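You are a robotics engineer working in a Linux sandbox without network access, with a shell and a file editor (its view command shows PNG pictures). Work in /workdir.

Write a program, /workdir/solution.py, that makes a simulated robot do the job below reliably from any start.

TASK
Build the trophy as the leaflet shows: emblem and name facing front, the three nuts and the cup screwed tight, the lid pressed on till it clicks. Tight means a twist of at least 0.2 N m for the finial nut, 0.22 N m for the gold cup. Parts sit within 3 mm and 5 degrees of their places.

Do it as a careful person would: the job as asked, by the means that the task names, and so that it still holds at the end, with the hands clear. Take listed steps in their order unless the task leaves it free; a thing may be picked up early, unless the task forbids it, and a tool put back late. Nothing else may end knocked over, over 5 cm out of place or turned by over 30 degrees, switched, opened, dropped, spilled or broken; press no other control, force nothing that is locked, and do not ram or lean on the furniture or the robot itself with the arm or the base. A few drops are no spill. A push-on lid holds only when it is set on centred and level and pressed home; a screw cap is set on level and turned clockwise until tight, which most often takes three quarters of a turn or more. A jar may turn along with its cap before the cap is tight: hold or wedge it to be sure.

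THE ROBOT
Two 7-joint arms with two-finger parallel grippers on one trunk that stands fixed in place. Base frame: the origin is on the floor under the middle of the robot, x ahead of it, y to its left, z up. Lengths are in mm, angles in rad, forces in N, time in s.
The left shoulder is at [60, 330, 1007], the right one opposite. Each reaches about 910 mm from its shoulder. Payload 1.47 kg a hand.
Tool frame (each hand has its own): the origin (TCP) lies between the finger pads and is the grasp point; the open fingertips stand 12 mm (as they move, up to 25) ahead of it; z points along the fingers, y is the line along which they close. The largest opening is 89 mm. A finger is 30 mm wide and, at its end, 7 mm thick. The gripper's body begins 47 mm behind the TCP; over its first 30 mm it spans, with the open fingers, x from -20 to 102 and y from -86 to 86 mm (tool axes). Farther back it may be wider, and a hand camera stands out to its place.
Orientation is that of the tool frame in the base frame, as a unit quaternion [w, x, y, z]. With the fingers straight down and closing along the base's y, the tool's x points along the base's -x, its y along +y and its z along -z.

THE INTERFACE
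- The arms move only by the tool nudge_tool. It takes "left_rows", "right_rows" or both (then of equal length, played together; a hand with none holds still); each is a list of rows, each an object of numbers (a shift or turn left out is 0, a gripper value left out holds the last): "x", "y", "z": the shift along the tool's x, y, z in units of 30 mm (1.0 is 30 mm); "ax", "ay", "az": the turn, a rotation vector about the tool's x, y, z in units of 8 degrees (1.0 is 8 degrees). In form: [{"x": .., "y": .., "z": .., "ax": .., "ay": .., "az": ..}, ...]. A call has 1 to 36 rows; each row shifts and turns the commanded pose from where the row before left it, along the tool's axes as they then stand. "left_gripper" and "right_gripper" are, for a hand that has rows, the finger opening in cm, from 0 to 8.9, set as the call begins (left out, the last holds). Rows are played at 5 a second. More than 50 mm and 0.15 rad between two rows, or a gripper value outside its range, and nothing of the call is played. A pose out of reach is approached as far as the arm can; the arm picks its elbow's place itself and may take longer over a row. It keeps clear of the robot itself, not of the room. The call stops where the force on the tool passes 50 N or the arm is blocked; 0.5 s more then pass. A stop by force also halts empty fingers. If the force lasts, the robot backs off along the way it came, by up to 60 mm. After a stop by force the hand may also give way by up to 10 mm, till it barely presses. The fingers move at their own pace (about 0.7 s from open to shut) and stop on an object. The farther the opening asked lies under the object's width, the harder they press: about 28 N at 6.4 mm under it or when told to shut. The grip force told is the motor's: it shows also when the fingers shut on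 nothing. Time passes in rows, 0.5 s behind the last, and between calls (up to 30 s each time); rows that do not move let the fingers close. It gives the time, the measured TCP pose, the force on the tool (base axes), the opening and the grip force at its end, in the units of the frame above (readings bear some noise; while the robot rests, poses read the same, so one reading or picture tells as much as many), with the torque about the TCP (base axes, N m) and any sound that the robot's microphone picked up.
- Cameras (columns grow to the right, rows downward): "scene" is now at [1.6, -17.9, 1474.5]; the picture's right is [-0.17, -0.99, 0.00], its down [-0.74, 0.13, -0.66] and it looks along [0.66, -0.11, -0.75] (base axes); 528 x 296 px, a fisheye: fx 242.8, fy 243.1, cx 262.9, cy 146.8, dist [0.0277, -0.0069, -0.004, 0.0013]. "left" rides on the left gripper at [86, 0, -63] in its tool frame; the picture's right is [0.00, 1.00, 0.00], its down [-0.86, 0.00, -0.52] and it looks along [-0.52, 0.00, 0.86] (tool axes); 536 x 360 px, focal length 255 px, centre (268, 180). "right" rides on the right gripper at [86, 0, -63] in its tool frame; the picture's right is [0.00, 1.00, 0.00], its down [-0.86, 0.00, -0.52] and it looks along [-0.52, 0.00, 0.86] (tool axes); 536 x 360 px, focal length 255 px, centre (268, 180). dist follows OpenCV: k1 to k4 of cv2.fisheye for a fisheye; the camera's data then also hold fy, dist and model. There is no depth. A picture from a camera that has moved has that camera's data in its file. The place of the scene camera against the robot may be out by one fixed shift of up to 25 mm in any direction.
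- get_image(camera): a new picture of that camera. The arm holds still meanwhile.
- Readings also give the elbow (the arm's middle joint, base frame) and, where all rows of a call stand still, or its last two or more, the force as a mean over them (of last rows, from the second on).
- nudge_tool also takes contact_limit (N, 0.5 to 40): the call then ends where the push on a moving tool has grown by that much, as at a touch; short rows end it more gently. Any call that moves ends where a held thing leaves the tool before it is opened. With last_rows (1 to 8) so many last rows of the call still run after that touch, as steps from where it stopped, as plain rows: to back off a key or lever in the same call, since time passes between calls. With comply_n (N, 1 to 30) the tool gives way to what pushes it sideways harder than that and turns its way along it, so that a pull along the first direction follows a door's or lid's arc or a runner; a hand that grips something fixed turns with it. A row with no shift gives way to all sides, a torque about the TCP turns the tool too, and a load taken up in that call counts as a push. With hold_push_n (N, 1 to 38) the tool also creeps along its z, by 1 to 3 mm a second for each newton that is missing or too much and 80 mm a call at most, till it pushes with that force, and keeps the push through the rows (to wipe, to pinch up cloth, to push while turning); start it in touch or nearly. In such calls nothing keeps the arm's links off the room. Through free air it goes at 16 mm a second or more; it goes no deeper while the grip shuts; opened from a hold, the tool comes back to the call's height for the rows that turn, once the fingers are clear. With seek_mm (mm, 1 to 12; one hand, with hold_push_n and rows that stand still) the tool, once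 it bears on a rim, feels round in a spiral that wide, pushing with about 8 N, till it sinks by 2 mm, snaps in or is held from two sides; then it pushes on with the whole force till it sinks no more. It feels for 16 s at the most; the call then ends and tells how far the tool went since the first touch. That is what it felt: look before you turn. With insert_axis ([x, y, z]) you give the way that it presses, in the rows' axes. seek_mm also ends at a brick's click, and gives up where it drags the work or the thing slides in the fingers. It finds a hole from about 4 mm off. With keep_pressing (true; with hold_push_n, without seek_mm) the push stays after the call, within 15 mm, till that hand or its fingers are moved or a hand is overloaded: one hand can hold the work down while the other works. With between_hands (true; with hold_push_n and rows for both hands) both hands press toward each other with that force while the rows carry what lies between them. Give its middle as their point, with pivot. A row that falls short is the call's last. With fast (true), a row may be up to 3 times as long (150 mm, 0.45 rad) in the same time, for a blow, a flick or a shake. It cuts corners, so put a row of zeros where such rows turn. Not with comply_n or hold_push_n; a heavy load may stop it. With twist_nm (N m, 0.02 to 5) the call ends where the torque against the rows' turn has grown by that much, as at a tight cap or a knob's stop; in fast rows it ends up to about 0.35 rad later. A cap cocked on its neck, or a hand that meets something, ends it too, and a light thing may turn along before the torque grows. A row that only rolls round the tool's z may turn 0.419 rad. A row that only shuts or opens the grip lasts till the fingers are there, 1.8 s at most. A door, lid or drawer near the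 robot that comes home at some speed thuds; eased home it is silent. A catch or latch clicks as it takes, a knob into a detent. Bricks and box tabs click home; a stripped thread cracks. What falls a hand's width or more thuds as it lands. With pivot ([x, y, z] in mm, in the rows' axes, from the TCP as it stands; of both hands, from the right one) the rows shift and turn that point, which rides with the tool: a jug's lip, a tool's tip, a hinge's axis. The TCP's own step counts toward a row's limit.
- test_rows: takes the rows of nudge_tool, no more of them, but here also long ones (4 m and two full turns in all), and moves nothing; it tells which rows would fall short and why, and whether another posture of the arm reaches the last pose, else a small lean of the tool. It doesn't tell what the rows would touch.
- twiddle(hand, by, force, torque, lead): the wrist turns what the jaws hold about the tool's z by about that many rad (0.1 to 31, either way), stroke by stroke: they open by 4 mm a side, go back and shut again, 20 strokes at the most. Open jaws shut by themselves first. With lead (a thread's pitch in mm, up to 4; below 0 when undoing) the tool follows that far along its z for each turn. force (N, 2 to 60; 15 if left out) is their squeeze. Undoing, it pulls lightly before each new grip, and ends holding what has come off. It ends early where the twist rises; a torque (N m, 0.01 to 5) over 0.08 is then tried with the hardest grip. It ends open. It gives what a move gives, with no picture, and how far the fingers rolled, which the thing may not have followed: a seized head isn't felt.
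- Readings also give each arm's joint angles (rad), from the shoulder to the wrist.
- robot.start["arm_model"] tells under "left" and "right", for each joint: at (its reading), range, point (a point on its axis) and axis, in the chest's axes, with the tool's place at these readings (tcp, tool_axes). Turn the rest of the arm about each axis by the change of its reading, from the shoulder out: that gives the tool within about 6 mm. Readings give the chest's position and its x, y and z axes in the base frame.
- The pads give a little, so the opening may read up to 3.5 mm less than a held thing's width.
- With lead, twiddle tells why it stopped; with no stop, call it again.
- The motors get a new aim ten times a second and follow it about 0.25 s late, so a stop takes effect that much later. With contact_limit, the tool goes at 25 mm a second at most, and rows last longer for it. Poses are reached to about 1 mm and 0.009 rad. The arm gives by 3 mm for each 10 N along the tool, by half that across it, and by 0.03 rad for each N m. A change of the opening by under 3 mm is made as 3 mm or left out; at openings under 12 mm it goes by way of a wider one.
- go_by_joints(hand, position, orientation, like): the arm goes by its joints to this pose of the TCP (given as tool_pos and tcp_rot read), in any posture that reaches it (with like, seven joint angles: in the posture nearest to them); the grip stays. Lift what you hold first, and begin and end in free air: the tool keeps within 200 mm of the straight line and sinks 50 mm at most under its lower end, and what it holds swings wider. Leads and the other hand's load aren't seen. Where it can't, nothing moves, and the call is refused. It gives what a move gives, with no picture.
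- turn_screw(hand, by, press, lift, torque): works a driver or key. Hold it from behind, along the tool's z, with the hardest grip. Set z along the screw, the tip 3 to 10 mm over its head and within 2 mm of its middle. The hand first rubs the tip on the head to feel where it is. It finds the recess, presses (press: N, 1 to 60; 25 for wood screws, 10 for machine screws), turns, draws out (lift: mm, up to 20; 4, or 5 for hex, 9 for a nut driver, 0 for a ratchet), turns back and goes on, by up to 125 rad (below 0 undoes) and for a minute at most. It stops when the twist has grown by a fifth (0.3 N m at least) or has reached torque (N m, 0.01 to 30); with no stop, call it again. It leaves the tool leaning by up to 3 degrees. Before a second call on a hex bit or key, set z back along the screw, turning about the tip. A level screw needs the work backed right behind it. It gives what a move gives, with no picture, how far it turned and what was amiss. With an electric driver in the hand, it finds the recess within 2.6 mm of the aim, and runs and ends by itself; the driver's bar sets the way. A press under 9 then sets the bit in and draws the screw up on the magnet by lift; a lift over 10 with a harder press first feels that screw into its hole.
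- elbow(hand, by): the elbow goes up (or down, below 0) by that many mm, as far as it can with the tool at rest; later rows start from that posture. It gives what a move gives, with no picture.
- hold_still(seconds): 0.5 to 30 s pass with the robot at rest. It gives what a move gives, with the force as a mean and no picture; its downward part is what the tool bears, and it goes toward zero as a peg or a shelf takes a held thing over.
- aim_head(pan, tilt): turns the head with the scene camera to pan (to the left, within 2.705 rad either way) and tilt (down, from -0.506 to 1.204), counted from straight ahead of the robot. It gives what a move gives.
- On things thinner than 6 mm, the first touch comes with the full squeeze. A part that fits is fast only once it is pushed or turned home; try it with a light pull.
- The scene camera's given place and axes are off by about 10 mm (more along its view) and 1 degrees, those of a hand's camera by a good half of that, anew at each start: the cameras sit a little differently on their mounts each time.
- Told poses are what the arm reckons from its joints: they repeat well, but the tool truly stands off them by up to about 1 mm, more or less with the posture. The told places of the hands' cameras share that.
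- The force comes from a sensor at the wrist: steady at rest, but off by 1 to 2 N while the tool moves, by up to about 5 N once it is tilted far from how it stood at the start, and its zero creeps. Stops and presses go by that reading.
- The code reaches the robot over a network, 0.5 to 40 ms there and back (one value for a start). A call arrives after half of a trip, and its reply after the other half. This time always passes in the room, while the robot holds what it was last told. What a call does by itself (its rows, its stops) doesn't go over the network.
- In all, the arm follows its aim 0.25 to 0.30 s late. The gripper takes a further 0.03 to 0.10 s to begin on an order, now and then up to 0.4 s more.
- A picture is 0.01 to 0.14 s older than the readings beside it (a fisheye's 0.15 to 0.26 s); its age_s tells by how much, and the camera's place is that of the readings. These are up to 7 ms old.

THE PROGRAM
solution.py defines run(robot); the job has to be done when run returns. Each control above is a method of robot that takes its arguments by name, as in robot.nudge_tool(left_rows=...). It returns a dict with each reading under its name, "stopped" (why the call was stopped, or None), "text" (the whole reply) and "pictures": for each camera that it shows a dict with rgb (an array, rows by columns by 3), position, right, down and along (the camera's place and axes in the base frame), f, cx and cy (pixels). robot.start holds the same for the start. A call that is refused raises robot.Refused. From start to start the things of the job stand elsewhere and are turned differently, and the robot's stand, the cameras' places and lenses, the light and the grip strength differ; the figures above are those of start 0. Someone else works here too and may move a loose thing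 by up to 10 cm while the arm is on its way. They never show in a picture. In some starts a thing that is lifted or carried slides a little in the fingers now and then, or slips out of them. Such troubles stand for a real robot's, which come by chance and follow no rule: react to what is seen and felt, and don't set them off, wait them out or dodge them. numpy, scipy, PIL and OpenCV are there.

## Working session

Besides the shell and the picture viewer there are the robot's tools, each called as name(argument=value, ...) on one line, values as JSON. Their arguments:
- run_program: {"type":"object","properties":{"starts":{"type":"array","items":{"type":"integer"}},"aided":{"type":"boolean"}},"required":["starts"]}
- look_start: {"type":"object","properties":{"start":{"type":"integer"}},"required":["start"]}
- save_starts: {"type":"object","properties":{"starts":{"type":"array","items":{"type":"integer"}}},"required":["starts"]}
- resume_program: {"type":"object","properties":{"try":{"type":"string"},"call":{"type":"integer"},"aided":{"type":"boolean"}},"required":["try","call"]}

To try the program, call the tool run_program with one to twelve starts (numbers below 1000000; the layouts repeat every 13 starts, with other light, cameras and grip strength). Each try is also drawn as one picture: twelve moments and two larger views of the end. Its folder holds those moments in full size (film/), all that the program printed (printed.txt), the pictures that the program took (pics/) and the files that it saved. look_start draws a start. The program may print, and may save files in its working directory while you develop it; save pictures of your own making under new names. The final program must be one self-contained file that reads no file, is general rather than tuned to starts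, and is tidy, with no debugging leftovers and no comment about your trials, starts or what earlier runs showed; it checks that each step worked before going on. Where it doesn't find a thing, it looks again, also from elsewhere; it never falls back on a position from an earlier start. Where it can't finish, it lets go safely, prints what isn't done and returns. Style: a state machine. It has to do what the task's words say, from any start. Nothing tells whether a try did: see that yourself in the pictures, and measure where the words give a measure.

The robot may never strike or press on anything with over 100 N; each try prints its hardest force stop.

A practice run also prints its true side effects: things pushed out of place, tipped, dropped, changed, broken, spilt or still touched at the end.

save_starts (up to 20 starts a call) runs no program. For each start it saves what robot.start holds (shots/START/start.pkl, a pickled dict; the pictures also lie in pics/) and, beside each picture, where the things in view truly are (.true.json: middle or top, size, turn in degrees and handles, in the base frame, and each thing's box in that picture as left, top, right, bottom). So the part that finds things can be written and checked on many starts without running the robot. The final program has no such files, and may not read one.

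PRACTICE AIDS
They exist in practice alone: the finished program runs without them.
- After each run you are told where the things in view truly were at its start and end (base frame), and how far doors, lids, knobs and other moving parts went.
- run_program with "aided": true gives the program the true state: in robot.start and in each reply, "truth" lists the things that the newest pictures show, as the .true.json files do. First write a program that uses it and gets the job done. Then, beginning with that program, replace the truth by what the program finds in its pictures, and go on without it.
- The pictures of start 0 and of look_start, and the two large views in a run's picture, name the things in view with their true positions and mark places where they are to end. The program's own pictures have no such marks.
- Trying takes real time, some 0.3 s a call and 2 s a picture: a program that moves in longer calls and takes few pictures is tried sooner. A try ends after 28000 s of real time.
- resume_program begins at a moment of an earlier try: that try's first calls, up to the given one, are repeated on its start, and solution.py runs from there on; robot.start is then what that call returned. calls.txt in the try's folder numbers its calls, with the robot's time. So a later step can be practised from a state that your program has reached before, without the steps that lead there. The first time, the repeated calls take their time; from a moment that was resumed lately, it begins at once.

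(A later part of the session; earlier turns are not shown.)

run_program(starts=[177,178,179,180,181,182,183,184,185,186,187,188])

```text
start 177: the program ran to its end; ended at 1408 s after 694 calls; force stops 0; side effects: none; picture: runs/065_start177/film.png
truly, at the start (base frame, mm): gold ring middle [601.0, 46.0, 746.0], turned -122.0 degrees; gold ring middle [634.0, 126.0, 746.0], turned -115.0 degrees; blue column middle [735.0, 102.0, 775.0], turned -57.0 degrees; gold ring middle [606.0, 191.0, 746.0], turned -97.0 degrees; gold ring middle [702.0, 193.0, 746.0], turned -101.0 degrees; blue column middle [751.0, 204.0, 775.0], turned -90.0 degrees; gold ring middle [609.0, 273.0, 746.0], turned -78.0 degrees; gold ring middle [692.0, 254.0, 746.0], turned -61.0 degrees; green column middle [745.0, 269.0, 775.0], turned -96.0 degrees; emblem medallion middle [690.0, 351.0, 768.0], turned -94.0 degrees; name plate middle [631.0, 372.0, 763.0], turned -94.0 degrees; trophy deck middle [754.0, -236.0, 774.0], turned -90.0 degrees; cup stem middle [589.0, -347.0, 753.0], turned -90.0 degrees; green collar middle [661.0, -461.0, 745.0], turned -82.0 degrees; finial nut middle [597.0, -34.0, 753.0], turned -94.0 degrees; finial nut middle [600.0, -203.0, 753.0], turned -75.0 degrees
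truly, at the end (base frame, mm): blue column middle [605.0, -102.0, 816.0], turned -54.0 degrees; blue column middle [606.0, -2.0, 816.0], turned -90.0 degrees; gold ring middle [606.0, -2.0, 775.0], turned -93.0 degrees; name plate middle [561.0, -52.0, 786.0], turned -90.0 degrees; trophy deck middle [635.0, -52.0, 897.0], turned -90.0 degrees; cup stem middle [634.0, -52.0, 900.0], turned -60.0 degrees; finial nut middle [606.0, -103.0, 886.0], turned 124.0 degrees; finial nut middle [605.0, -2.0, 886.0], turned 167.0 degrees; gold cup middle [635.0, -52.0, 956.0], turned -171.0 degrees; cup lid middle [635.0, -52.0, 1001.0], turned -64.0 degrees; plate holder middle [633.0, 372.0, 747.0], turned -95.0 degrees; leaflet middle [928.0, 348.0, 873.0], turned -102.0 degrees
Fitted: name plate
Fitted: medallion
Fitted: lower rear ring
Fitted: lower right ring
Fitted: lower left ring
Fitted: rear green column
Fitted: right blue column
Fitted: left blue column
Fitted: upper rear ring
Fitted: upper right ring
Setback: the ring left the fingers
Fitted: upper left ring
Fitted: deck
Fitted: rear nut
Setback: the nut left the fingers
Fitted: right nut
Fitted: left nut
Fitted: stem
Fitted: collar
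Fitted: cup
Fitted: lid
The trophy is built.

start 178: the program ran to its end; ended at 1267 s after 609 calls; force stops 0; side effects: none; picture: runs/065_start178/film.png
truly, at the start (base frame, mm): gold ring middle [596.0, 19.0, 746.0], turned -79.0 degrees; gold ring middle [605.0, 102.0, 746.0], turned -58.0 degrees; blue column middle [746.0, 111.0, 775.0], turned -111.0 degrees; gold ring middle [601.0, 164.0, 746.0], turned -108.0 degrees; gold ring middle [703.0, 171.0, 746.0], turned -93.0 degrees; blue column middle [758.0, 174.0, 775.0], turned -113.0 degrees; gold ring middle [606.0, 301.0, 746.0], turned -94.0 degrees; gold ring middle [658.0, 235.0, 746.0], turned -66.0 degrees; green column middle [762.0, 301.0, 775.0], turned -83.0 degrees; emblem medallion middle [677.0, 323.0, 768.0], turned -93.0 degrees; name plate middle [607.0, 396.0, 763.0], turned -104.0 degrees; trophy deck middle [787.0, -233.0, 774.0], turned -99.0 degrees; cup stem middle [579.0, -224.0, 753.0], turned -84.0 degrees; green collar middle [652.0, -276.0, 745.0], turned -99.0 degrees; finial nut middle [609.0, -41.0, 753.0], turned -117.0 degrees; finial nut middle [645.0, -163.0, 753.0], turned -75.0 degrees
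truly, at the end (base frame, mm): gold ring middle [606.0, -3.0, 857.0], turned -85.0 degrees; gold ring middle [692.0, -54.0, 775.0], turned -80.0 degrees; blue column middle [605.0, -103.0, 816.0], turned -97.0 degrees; gold ring middle [605.0, -102.0, 775.0], turned -125.0 degrees; gold ring middle [692.0, -54.0, 857.0], turned -105.0 degrees; blue column middle [606.0, -3.0, 816.0], turned -99.0 degrees; gold ring middle [605.0, -103.0, 857.0], turned -81.0 degrees; gold ring middle [606.0, -2.0, 775.0], turned -107.0 degrees; green column middle [692.0, -54.0, 816.0], turned -75.0 degrees; emblem medallion middle [634.0, -53.0, 797.0], turned -91.0 degrees; name plate middle [562.0, -52.0, 786.0], turned -91.0 degrees; trophy deck middle [635.0, -53.0, 897.0], turned -91.0 degrees; cup stem middle [636.0, -54.0, 900.0], turned -71.0 degrees; green collar middle [636.0, -53.0, 918.0], turned -70.0 degrees; finial nut middle [606.0, -2.0, 886.0], turned -147.0 degrees; finial nut middle [692.0, -53.0, 886.0], turned -66.0 degrees
Fitted: name plate
Fitted: medallion
Fitted: lower rear ring
Fitted: lower right ring
Fitted: lower left ring
Fitted: rear green column
Fitted: right blue column
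Fitted: left blue column
Fitted: upper rear ring
Fitted: upper right ring
Fitted: upper left ring
Fitted: deck
Fitted: rear nut
Fitted: right nut
Fitted: left nut
Fitted: stem
Fitted: collar
Fitted: cup
Fitted: lid
The trophy is built.

start 179: the program ran to its end; ended at 1316 s after 655 calls; force stops 0; side effects: none; picture: runs/065_start179/film.png
truly, at the start (base frame, mm): gold ring middle [598.0, 16.0, 746.0], turned -85.0 degrees; gold ring middle [596.0, 84.0, 746.0], turned -112.0 degrees; blue column middle [735.0, 125.0, 775.0], turned -120.0 degrees; gold ring middle [660.0, 117.0, 746.0], turned -106.0 degrees; gold ring middle [612.0, 185.0, 746.0], turned -70.0 degrees; blue column middle [796.0, 162.0, 775.0], turned -78.0 degrees; gold ring middle [586.0, 243.0, 746.0], turned -90.0 degrees; gold ring middle [688.0, 285.0, 746.0], turned -126.0 degrees; green column middle [770.0, 281.0, 775.0], turned -66.0 degrees; emblem medallion middle [778.0, 350.0, 768.0], turned -84.0 degrees; name plate middle [608.0, 392.0, 763.0], turned -72.0 degrees; trophy deck middle [755.0, -236.0, 774.0], turned -91.0 degrees; cup stem middle [583.0, -330.0, 753.0], turned -101.0 degrees; green collar middle [643.0, -292.0, 745.0], turned -99.0 degrees; finial nut middle [585.0, -165.0, 753.0], turned -114.0 degrees; finial nut middle [579.0, -219.0, 753.0], turned -100.0 degrees
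truly, at the end (base frame, mm): gold ring middle [692.0, -56.0, 857.0], turned -153.0 degrees; gold ring middle [693.0, -56.0, 775.0], turned -123.0 degrees; blue column middle [605.0, -106.0, 816.0], turned -152.0 degrees; gold ring middle [606.0, -5.0, 775.0], turned -47.0 degrees; gold ring middle [605.0, -106.0, 775.0], turned -62.0 degrees; blue column middle [606.0, -5.0, 816.0], turned -64.0 degrees; gold ring middle [605.0, -106.0, 857.0], turned -106.0 degrees; gold ring middle [605.0, -5.0, 857.0], turned -156.0 degrees; green column middle [693.0, -55.0, 816.0], turned -73.0 degrees; emblem medallion middle [634.0, -56.0, 797.0], turned -90.0 degrees; name plate middle [561.0, -55.0, 786.0], turned -90.0 degrees; trophy deck middle [634.0, -55.0, 897.0], turned -91.0 degrees; cup stem middle [634.0, -55.0, 900.0], turned -72.0 degrees; green collar middle [635.0, -56.0, 918.0], turned -92.0 degrees; finial nut middle [606.0, -5.0, 886.0], turned -133.0 degrees; finial nut middle [693.0, -56.0, 886.0], turned -109.0 degrees
Fitted: name plate
Fitted: medallion
Fitted: lower rear ring
Setback: the ring is not where it was
Fitted: lower right ring
Fitted: lower left ring
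Fitted: rear green column
Fitted: right blue column
Fitted: left blue column
Fitted: upper rear ring
Fitted: upper right ring
Fitted: upper left ring
Fitted: deck
Fitted: rear nut
Fitted: right nut
Fitted: left nut
Fitted: stem
Fitted: collar
Fitted: cup
Fitted: lid
The trophy is built.

start 180: the program ran to its end; ended at 1374 s after 686 calls; force stops 0; side effects: none; picture: runs/065_start180/film.png
truly, at the start (base frame, mm): gold ring middle [622.0, 119.0, 746.0], turned -75.0 degrees; gold ring middle [584.0, 13.0, 746.0], turned -80.0 degrees; blue column middle [755.0, 140.0, 775.0], turned -73.0 degrees; gold ring middle [623.0, 184.0, 746.0], turned -99.0 degrees; gold ring middle [699.0, 126.0, 746.0], turned -101.0 degrees; blue column middle [737.0, 204.0, 775.0], turned -103.0 degrees; gold ring middle [592.0, 297.0, 746.0], turned -87.0 degrees; gold ring middle [652.0, 270.0, 746.0], turned -81.0 degrees; green column middle [741.0, 280.0, 775.0], turned -94.0 degrees; emblem medallion middle [750.0, 343.0, 768.0], turned -76.0 degrees; name plate middle [655.0, 363.0, 763.0], turned -99.0 degrees; trophy deck middle [739.0, -240.0, 774.0], turned -88.0 degrees; cup stem middle [582.0, -331.0, 753.0], turned -90.0 degrees; green collar middle [608.0, -414.0, 745.0], turned -74.0 degrees; finial nut middle [607.0, -53.0, 753.0], turned -119.0 degrees; finial nut middle [621.0, -122.0, 753.0], turned -74.0 degrees
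truly, at the end (base frame, mm): blue column middle [606.0, -6.0, 816.0], turned 31.0 degrees; blue column middle [606.0, -106.0, 816.0], turned -118.0 degrees; gold ring middle [606.0, -5.0, 775.0], turned -116.0 degrees; name plate middle [561.0, -56.0, 786.0], turned -90.0 degrees; trophy deck middle [635.0, -56.0, 897.0], turned -91.0 degrees; cup stem middle [635.0, -55.0, 900.0], turned -60.0 degrees; finial nut middle [605.0, -106.0, 886.0], turned -124.0 degrees; finial nut middle [605.0, -6.0, 886.0], turned -77.0 degrees; gold cup middle [635.0, -56.0, 956.0], turned -171.0 degrees; cup lid middle [635.0, -56.0, 1001.0], turned -69.0 degrees; plate holder middle [655.0, 363.0, 747.0], turned -99.0 degrees; leaflet middle [910.0, 345.0, 873.0], turned -85.0 degrees
Fitted: name plate
Fitted: medallion
Fitted: lower rear ring
Fitted: lower right ring
Fitted: lower left ring
Fitted: rear green column
Fitted: right blue column
Setback: the blue column left the fingers
Fitted: left blue column
Fitted: upper rear ring
Fitted: upper right ring
Fitted: upper left ring
Fitted: deck
Fitted: rear nut
Setback: the nut left the fingers
Fitted: right nut
Fitted: left nut
Fitted: stem
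Fitted: collar
Fitted: cup
Fitted: lid
The trophy is built.

start 181: the program ran to its end; ended at 592 s after 338 calls; force stops 0; side effects: none; picture: runs/065_start181/film.png
truly, at the start (base frame, mm): gold ring middle [627.0, 113.0, 746.0], turned -122.0 degrees; gold ring middle [690.0, 105.0, 746.0], turned -75.0 degrees; blue column middle [757.0, 116.0, 775.0], turned -81.0 degrees; gold ring middle [629.0, 175.0, 746.0], turned -85.0 degrees; gold ring middle [691.0, 191.0, 746.0], turned -91.0 degrees; blue column middle [742.0, 194.0, 775.0], turned -79.0 degrees; gold ring middle [621.0, 281.0, 746.0], turned -90.0 degrees; gold ring middle [688.0, 250.0, 746.0], turned -96.0 degrees; green column middle [759.0, 286.0, 775.0], turned -91.0 degrees; emblem medallion middle [754.0, 369.0, 768.0], turned -79.0 degrees; name plate middle [616.0, 377.0, 763.0], turned -69.0 degrees; trophy deck middle [789.0, -233.0, 774.0], turned -86.0 degrees; cup stem middle [614.0, -360.0, 753.0], turned -87.0 degrees; green collar middle [619.0, -445.0, 745.0], turned -101.0 degrees; finial nut middle [642.0, -158.0, 753.0], turned -88.0 degrees; finial nut middle [639.0, -230.0, 753.0], turned -61.0 degrees
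truly, at the end (base frame, mm): blue column middle [664.0, -43.0, 782.0], turned 175.0 degrees; gold ring middle [606.0, -1.0, 775.0], turned -107.0 degrees; gold ring middle [691.0, 191.0, 746.0], turned -91.0 degrees; blue column middle [606.0, -102.0, 816.0], turned -80.0 degrees; gold ring middle [621.0, 281.0, 746.0], turned -90.0 degrees; gold ring middle [688.0, 250.0, 746.0], turned -96.0 degrees; green column middle [693.0, -52.0, 816.0], turned -76.0 degrees; emblem medallion middle [634.0, -52.0, 797.0], turned -89.0 degrees; name plate middle [561.0, -52.0, 786.0], turned -91.0 degrees; trophy deck middle [789.0, -233.0, 774.0], turned -86.0 degrees; cup stem middle [614.0, -360.0, 753.0], turned -87.0 degrees; green collar middle [619.0, -445.0, 745.0], turned -101.0 degrees; finial nut middle [681.0, -315.0, 753.0], turned -104.0 degrees; finial nut middle [639.0, -230.0, 753.0], turned -61.0 degrees; finial nut middle [623.0, -283.0, 753.0], turned -109.0 degrees; gold cup middle [812.0, -404.0, 773.0], turned -71.0 degrees
Fitted: name plate
Fitted: medallion
Fitted: lower rear ring
Fitted: lower right ring
Fitted: lower left ring
Fitted: rear green column
Fitted: right blue column
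Setback: the left blue column is not to be seen at its seat
A blue column lies on the trophy where the fingers cannot get at it.
Not done: left blue column, upper rear ring, upper right ring, upper left ring, deck, rear nut, right nut, left nut, stem, collar, cup, lid

start 182: the program ran to its end; ended at 1617 s after 766 calls; force stops 0; side effects: none; picture: runs/065_start182/film.png
truly, at the start (base frame, mm): gold ring middle [610.0, 43.0, 746.0], turned -80.0 degrees; gold ring middle [735.0, 105.0, 746.0], turned -94.0 degrees; blue column middle [805.0, 133.0, 775.0], turned -73.0 degrees; gold ring middle [643.0, 120.0, 746.0], turned -88.0 degrees; gold ring middle [604.0, 177.0, 746.0], turned -105.0 degrees; blue column middle [742.0, 160.0, 775.0], turned -92.0 degrees; gold ring middle [590.0, 259.0, 746.0], turned -96.0 degrees; gold ring middle [687.0, 255.0, 746.0], turned -69.0 degrees; green column middle [768.0, 261.0, 775.0], turned -88.0 degrees; emblem medallion middle [800.0, 346.0, 768.0], turned -120.0 degrees; name plate middle [665.0, 365.0, 763.0], turned -94.0 degrees; trophy deck middle [747.0, -228.0, 774.0], turned -83.0 degrees; cup stem middle [612.0, -295.0, 753.0], turned -101.0 degrees; green collar middle [675.0, -383.0, 745.0], turned -90.0 degrees; finial nut middle [596.0, -123.0, 753.0], turned -65.0 degrees; finial nut middle [594.0, -182.0, 753.0], turned -85.0 degrees
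truly, at the end (base frame, mm): gold ring middle [607.0, -3.0, 775.0], turned -77.0 degrees; blue column middle [606.0, -2.0, 816.0], turned -89.0 degrees; blue column middle [606.0, -103.0, 816.0], turned -118.0 degrees; name plate middle [562.0, -52.0, 786.0], turned -90.0 degrees; trophy deck middle [635.0, -53.0, 897.0], turned -91.0 degrees; cup stem middle [635.0, -53.0, 900.0], turned -71.0 degrees; finial nut middle [606.0, -103.0, 886.0], turned -84.0 degrees; finial nut middle [606.0, -3.0, 886.0], turned -140.0 degrees; gold cup middle [635.0, -53.0, 956.0], turned 10.0 degrees; cup lid middle [635.0, -53.0, 1001.0], turned -88.0 degrees; plate holder middle [665.0, 365.0, 747.0], turned -94.0 degrees
Setback: the nut left the fingers
Fitted: name plate
Fitted: medallion
Fitted: lower rear ring
Fitted: lower right ring
Fitted: lower left ring
Fitted: rear green column
Fitted: right blue column
Fitted: left blue column
Fitted: upper rear ring
Fitted: upper right ring
Fitted: upper left ring
Fitted: deck
Setback: the nut left the fingers
Fitted: rear nut
Fitted: right nut
Setback: the nut left the fingers
Fitted: left nut
Fitted: stem
Fitted: collar
Fitted: cup
Fitted: lid
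The trophy is built.

start 183: the program ran to its end; ended at 1289 s after 618 calls; force stops 0; side effects: none; picture: runs/065_start183/film.png
truly, at the start (base frame, mm): gold ring middle [595.0, 76.0, 746.0], turned -82.0 degrees; gold ring middle [696.0, 102.0, 746.0], turned -84.0 degrees; blue column middle [620.0, 10.0, 775.0], turned -75.0 degrees; gold ring middle [589.0, 183.0, 746.0], turned -119.0 degrees; gold ring middle [746.0, 229.0, 746.0], turned -105.0 degrees; blue column middle [754.0, 152.0, 775.0], turned -66.0 degrees; gold ring middle [659.0, 322.0, 746.0], turned -79.0 degrees; gold ring middle [686.0, 212.0, 746.0], turned -99.0 degrees; green column middle [773.0, 288.0, 775.0], turned -99.0 degrees; emblem medallion middle [746.0, 370.0, 768.0], turned -83.0 degrees; name plate middle [631.0, 416.0, 763.0], turned -71.0 degrees; trophy deck middle [743.0, -234.0, 774.0], turned -100.0 degrees; cup stem middle [607.0, -342.0, 753.0], turned -104.0 degrees; green collar middle [587.0, -443.0, 745.0], turned -92.0 degrees; finial nut middle [613.0, -156.0, 753.0], turned -103.0 degrees; finial nut middle [605.0, -222.0, 753.0], turned -85.0 degrees
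truly, at the end (base frame, mm): blue column middle [606.0, -3.0, 816.0], turned -64.0 degrees; gold ring middle [606.0, -3.0, 775.0], turned -148.0 degrees; blue column middle [605.0, -104.0, 816.0], turned -66.0 degrees; name plate middle [562.0, -53.0, 786.0], turned -90.0 degrees; trophy deck middle [635.0, -54.0, 897.0], turned -90.0 degrees; cup stem middle [636.0, -54.0, 900.0], turned -75.0 degrees; finial nut middle [606.0, -3.0, 886.0], turned -63.0 degrees; finial nut middle [605.0, -104.0, 886.0], turned -85.0 degrees; gold cup middle [635.0, -54.0, 956.0], turned -170.0 degrees; cup lid middle [635.0, -54.0, 1001.0], turned -50.0 degrees; plate holder middle [631.0, 415.0, 747.0], turned -71.0 degrees
Fitted: name plate
Fitted: medallion
Fitted: lower rear ring
Fitted: lower right ring
Fitted: lower left ring
Fitted: rear green column
Fitted: right blue column
Fitted: left blue column
Fitted: upper rear ring
Fitted: upper right ring
Fitted: upper left ring
Fitted: deck
Fitted: rear nut
Setback: the nut left the fingers
Fitted: right nut
Fitted: left nut
Fitted: stem
Fitted: collar
Fitted: cup
Fitted: lid
The trophy is built.

start 184: the program ran to its end; ended at 1311 s after 740 calls; force stops 0; side effects: cup nut1 on the floor; picture: runs/065_start184/film.png
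truly, at the start (base frame, mm): gold ring middle [607.0, 58.0, 746.0], turned -99.0 degrees; gold ring middle [632.0, 125.0, 746.0], turned -81.0 degrees; blue column middle [750.0, 144.0, 775.0], turned -92.0 degrees; gold ring middle [695.0, 102.0, 746.0], turned -113.0 degrees; gold ring middle [638.0, 198.0, 746.0], turned -92.0 degrees; blue column middle [756.0, 192.0, 775.0], turned -90.0 degrees; gold ring middle [582.0, 211.0, 746.0], turned -93.0 degrees; gold ring middle [617.0, 285.0, 746.0], turned -78.0 degrees; green column middle [758.0, 262.0, 775.0], turned -78.0 degrees; emblem medallion middle [721.0, 357.0, 768.0], turned -88.0 degrees; name plate middle [655.0, 387.0, 763.0], turned -99.0 degrees; trophy deck middle [763.0, -230.0, 774.0], turned -101.0 degrees; cup stem middle [624.0, -361.0, 753.0], turned -79.0 degrees; green collar middle [648.0, -439.0, 745.0], turned -123.0 degrees; finial nut middle [627.0, -166.0, 753.0], turned -117.0 degrees; finial nut middle [592.0, -228.0, 753.0], turned -124.0 degrees
truly, at the end (base frame, mm): blue column middle [606.0, -2.0, 816.0], turned -64.0 degrees; blue column middle [607.0, -101.0, 816.0], turned 166.0 degrees; name plate middle [562.0, -51.0, 786.0], turned -90.0 degrees; trophy deck middle [636.0, -51.0, 897.0], turned -90.0 degrees; cup stem middle [624.0, -361.0, 753.0], turned -79.0 degrees; green collar middle [648.0, -439.0, 745.0], turned -123.0 degrees; finial nut middle [606.0, -102.0, 886.0], turned -113.0 degrees; finial nut middle [412.0, -1565.0, 13.0], turned 162.0 degrees; finial nut middle [693.0, -51.0, 886.0], turned -58.0 degrees; gold cup middle [851.0, -417.0, 773.0], turned -63.0 degrees; cup lid middle [751.0, -410.0, 758.0], turned -84.0 degrees; plate holder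 middle [656.0, 386.0, 747.0], turned -100.0 degrees; leaflet middle [940.0, 347.0, 873.0], turned -78.0 degrees
Setback: the ring is not where it was
Fitted: name plate
Fitted: medallion
Fitted: lower rear ring
Fitted: lower right ring
Fitted: lower left ring
Fitted: rear green column
Fitted: right blue column
Fitted: left blue column
Fitted: upper rear ring
Fitted: upper right ring
Fitted: upper left ring
Fitted: deck
Setback: the nut left the fingers
Fitted: rear nut
Fitted: right nut
The left nut is not to be found, or cannot be taken where it lies.
Not done: left nut, stem, collar, cup, lid

start 185: the program ran to its end; ended at 1498 s after 710 calls; force stops 0; side effects: none; picture: runs/065_start185/film.png
truly, at the start (base frame, mm): gold ring middle [607.0, 40.0, 746.0], turned -103.0 degrees; gold ring middle [659.0, 108.0, 746.0], turned -112.0 degrees; blue column middle [743.0, 123.0, 775.0], turned -110.0 degrees; gold ring middle [599.0, 121.0, 746.0], turned -98.0 degrees; gold ring middle [608.0, 197.0, 746.0], turned -74.0 degrees; blue column middle [805.0, 119.0, 775.0], turned -118.0 degrees; gold ring middle [614.0, 253.0, 746.0], turned -86.0 degrees; gold ring middle [669.0, 307.0, 746.0], turned -92.0 degrees; green column middle [765.0, 215.0, 775.0], turned -56.0 degrees; emblem medallion middle [782.0, 301.0, 768.0], turned -111.0 degrees; name plate middle [631.0, 409.0, 763.0], turned -68.0 degrees; trophy deck middle [746.0, -222.0, 774.0], turned -88.0 degrees; cup stem middle [624.0, -313.0, 753.0], turned -99.0 degrees; green collar middle [743.0, -349.0, 745.0], turned -113.0 degrees; finial nut middle [603.0, -39.0, 753.0], turned -120.0 degrees; finial nut middle [597.0, -145.0, 753.0], turned -74.0 degrees
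truly, at the end (base frame, mm): blue column middle [605.0, -104.0, 816.0], turned -139.0 degrees; blue column middle [602.0, -3.0, 816.0], turned -134.0 degrees; name plate middle [560.0, -54.0, 786.0], turned -88.0 degrees; trophy deck middle [632.0, -52.0, 897.0], turned -89.0 degrees; cup stem middle [632.0, -52.0, 900.0], turned -68.0 degrees; finial nut middle [605.0, -104.0, 886.0], turned -138.0 degrees; finial nut middle [602.0, -3.0, 886.0], turned -74.0 degrees; gold cup middle [632.0, -52.0, 956.0], turned 12.0 degrees; cup lid middle [632.0, -52.0, 1001.0], turned -42.0 degrees; plate holder middle [630.0, 408.0, 747.0], turned -66.0 degrees
Fitted: name plate
Fitted: medallion
Setback: the ring left the fingers
Fitted: lower rear ring
Fitted: lower right ring
Fitted: lower left ring
Fitted: rear green column
Fitted: right blue column
Fitted: left blue column
Fitted: upper rear ring
Fitted: upper right ring
Fitted: upper left ring
Fitted: deck
Fitted: rear nut
Fitted: right nut
Fitted: left nut
Fitted: stem
Fitted: collar
Setback: the cup left the fingers
Fitted: cup
Fitted: lid
The trophy is built.

start 186: the program ran to its end; ended at 1243 s after 548 calls; force stops 0; side effects: none; picture: runs/065_start186/film.png
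truly, at the start (base frame, mm): gold ring middle [629.0, 107.0, 746.0], turned -119.0 degrees; gold ring middle [686.0, 92.0, 746.0], turned -92.0 degrees; blue column middle [622.0, 36.0, 775.0], turned -80.0 degrees; gold ring middle [588.0, 180.0, 746.0], turned -81.0 degrees; gold ring middle [710.0, 180.0, 746.0], turned -83.0 degrees; blue column middle [742.0, 107.0, 775.0], turned -104.0 degrees; gold ring middle [582.0, 265.0, 746.0], turned -91.0 degrees; gold ring middle [744.0, 294.0, 746.0], turned -121.0 degrees; green column middle [761.0, 201.0, 775.0], turned -77.0 degrees; emblem medallion middle [746.0, 365.0, 768.0], turned -71.0 degrees; name plate middle [652.0, 353.0, 763.0], turned -89.0 degrees; trophy deck middle [741.0, -231.0, 774.0], turned -98.0 degrees; cup stem middle [610.0, -336.0, 753.0], turned -75.0 degrees; green collar middle [630.0, -454.0, 745.0], turned -88.0 degrees; finial nut middle [589.0, -143.0, 753.0], turned -79.0 degrees; finial nut middle [608.0, -204.0, 753.0], turned -107.0 degrees
truly, at the end (base frame, mm): gold ring middle [691.0, -52.0, 775.0], turned -143.0 degrees; gold ring middle [605.0, -1.0, 775.0], turned 1.0 degrees; blue column middle [605.0, -2.0, 816.0], turned -65.0 degrees; gold ring middle [605.0, -102.0, 775.0], turned -106.0 degrees; gold ring middle [692.0, -52.0, 857.0], turned -101.0 degrees; blue column middle [605.0, -102.0, 816.0], turned -134.0 degrees; gold ring middle [605.0, -102.0, 857.0], turned -136.0 degrees; gold ring middle [605.0, -2.0, 857.0], turned -151.0 degrees; green column middle [692.0, -52.0, 816.0], turned -77.0 degrees; emblem medallion middle [634.0, -53.0, 797.0], turned -90.0 degrees; name plate middle [561.0, -52.0, 786.0], turned -90.0 degrees; trophy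 deck middle [634.0, -52.0, 897.0], turned -91.0 degrees; cup stem middle [634.0, -51.0, 900.0], turned -45.0 degrees; finial nut middle [605.0, -102.0, 886.0], turned -77.0 degrees; finial nut middle [605.0, -2.0, 886.0], turned 144.0 degrees; finial nut middle [692.0, -52.0, 886.0], turned -77.0 degrees
Fitted: name plate
Fitted: medallion
Fitted: lower rear ring
Fitted: lower right ring
Fitted: lower left ring
Fitted: rear green column
Fitted: right blue column
Fitted: left blue column
Fitted: upper rear ring
Fitted: upper right ring
Fitted: upper left ring
Fitted: deck
Fitted: rear nut
Fitted: right nut
Fitted: left nut
Fitted: stem
Fitted: collar
Fitted: cup
Fitted: lid
The trophy is built.

start 187: the program ran to its end; ended at 1432 s after 734 calls; force stops 0; side effects: none; picture: runs/065_start187/film.png
truly, at the start (base frame, mm): gold ring middle [603.0, 39.0, 746.0], turned -82.0 degrees; gold ring middle [629.0, 107.0, 746.0], turned -109.0 degrees; blue column middle [734.0, 136.0, 775.0], turned -103.0 degrees; gold ring middle [604.0, 183.0, 746.0], turned -89.0 degrees; gold ring middle [672.0, 173.0, 746.0], turned -83.0 degrees; blue column middle [745.0, 195.0, 775.0], turned -102.0 degrees; gold ring middle [616.0, 294.0, 746.0], turned -82.0 degrees; gold ring middle [614.0, 239.0, 746.0], turned -91.0 degrees; green column middle [739.0, 284.0, 775.0], turned -100.0 degrees; emblem medallion middle [698.0, 376.0, 768.0], turned -84.0 degrees; name plate middle [609.0, 385.0, 763.0], turned -110.0 degrees; trophy deck middle [782.0, -225.0, 774.0], turned -83.0 degrees; cup stem middle [628.0, -327.0, 753.0], turned -106.0 degrees; green collar middle [607.0, -445.0, 745.0], turned -96.0 degrees; finial nut middle [598.0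, -131.0, 753.0], turned -113.0 degrees; finial nut middle [652.0, -179.0, 753.0], turned -93.0 degrees
truly, at the end (base frame, mm): blue column middle [606.0, -104.0, 816.0], turned -75.0 degrees; gold ring middle [606.0, -4.0, 775.0], turned -42.0 degrees; gold ring middle [606.0, -104.0, 775.0], turned -115.0 degrees; blue column middle [606.0, -4.0, 816.0], turned -91.0 degrees; name plate middle [562.0, -53.0, 786.0], turned -90.0 degrees; trophy deck middle [635.0, -54.0, 897.0], turned -90.0 degrees; cup stem middle [635.0, -54.0, 900.0], turned -77.0 degrees; finial nut middle [606.0, -4.0, 886.0], turned -108.0 degrees; finial nut middle [606.0, -104.0, 886.0], turned 155.0 degrees; gold cup middle [635.0, -54.0, 956.0], turned 10.0 degrees; cup lid middle [635.0, -54.0, 1001.0], turned -23.0 degrees; plate holder middle [610.0, 385.0, 747.0], turned -111.0 degrees; leaflet middle [924.0, 329.0, 873.0], turned -99.0 degrees
Fitted: name plate
Fitted: medallion
Fitted: lower rear ring
Fitted: lower right ring
Fitted: lower left ring
Fitted: rear green column
Fitted: right blue column
Setback: the blue column left the fingers
Fitted: left blue column
Fitted: upper rear ring
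Fitted: upper right ring
Fitted: upper left ring
Setback: the deck left the fingers
Fitted: deck
Fitted: rear nut
Setback: the nut left the fingers
Setback: the nut left the fingers
Fitted: right nut
Fitted: left nut
Fitted: stem
Fitted: collar
Fitted: cup
Fitted: lid
The trophy is built.

start 188: the program ran to its end; ended at 1195 s after 575 calls; force stops 0; side effects: none; picture: runs/065_start188/film.png
truly, at the start (base frame, mm): gold ring middle [603.0, 119.0, 746.0], turned -94.0 degrees; gold ring middle [581.0, 41.0, 746.0], turned -86.0 degrees; blue column middle [752.0, 128.0, 775.0], turned -76.0 degrees; gold ring middle [618.0, 195.0, 746.0], turned -92.0 degrees; gold ring middle [682.0, 200.0, 746.0], turned -111.0 degrees; blue column middle [742.0, 202.0, 775.0], turned -79.0 degrees; gold ring middle [594.0, 271.0, 746.0], turned -87.0 degrees; gold ring middle [725.0, 310.0, 746.0], turned -69.0 degrees; green column middle [753.0, 251.0, 775.0], turned -87.0 degrees; emblem medallion middle [736.0, 372.0, 768.0], turned -99.0 degrees; name plate middle [650.0, 392.0, 763.0], turned -70.0 degrees; trophy deck middle [871.0, -214.0, 774.0], turned -87.0 degrees; cup stem middle [728.0, -258.0, 753.0], turned -85.0 degrees; green collar middle [605.0, -339.0, 745.0], turned -85.0 degrees; finial nut middle [719.0, -174.0, 753.0], turned -55.0 degrees; finial nut middle [588.0, -155.0, 753.0], turned -65.0 degrees
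truly, at the end (base frame, mm): gold ring middle [604.0, -102.0, 775.0], turned -104.0 degrees; gold ring middle [691.0, -52.0, 775.0], turned -106.0 degrees; blue column middle [605.0, -102.0, 816.0], turned -90.0 degrees; gold ring middle [605.0, -1.0, 775.0], turned -98.0 degrees; gold ring middle [691.0, -52.0, 857.0], turned -126.0 degrees; blue column middle [605.0, -2.0, 816.0], turned -49.0 degrees; gold ring middle [605.0, -102.0, 857.0], turned -131.0 degrees; gold ring middle [604.0, -2.0, 857.0], turned -67.0 degrees; emblem medallion middle [634.0, -52.0, 797.0], turned -90.0 degrees; name plate middle [561.0, -52.0, 786.0], turned -90.0 degrees; trophy deck middle [634.0, -52.0, 897.0], turned -90.0 degrees; cup stem middle [634.0, -52.0, 900.0], turned -55.0 degrees; green collar middle [634.0, -52.0, 918.0], turned -73.0 degrees; finial nut middle [604.0, -102.0, 886.0], turned 153.0 degrees; finial nut middle [691.0, -52.0, 886.0], turned -73.0 degrees; finial nut middle [604.0, -2.0, 886.0], turned 145.0 degrees
Setback: the fingers missed the ring
Fitted: name plate
Fitted: medallion
Fitted: lower rear ring
Fitted: lower right ring
Fitted: lower left ring
Fitted: rear green column
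Fitted: right blue column
Fitted: left blue column
Fitted: upper rear ring
Fitted: upper right ring
Fitted: upper left ring
Fitted: deck
Fitted: rear nut
Fitted: right nut
Fitted: left nut
Fitted: stem
Fitted: collar
Fitted: cup
Fitted: lid
The trophy is built.
```

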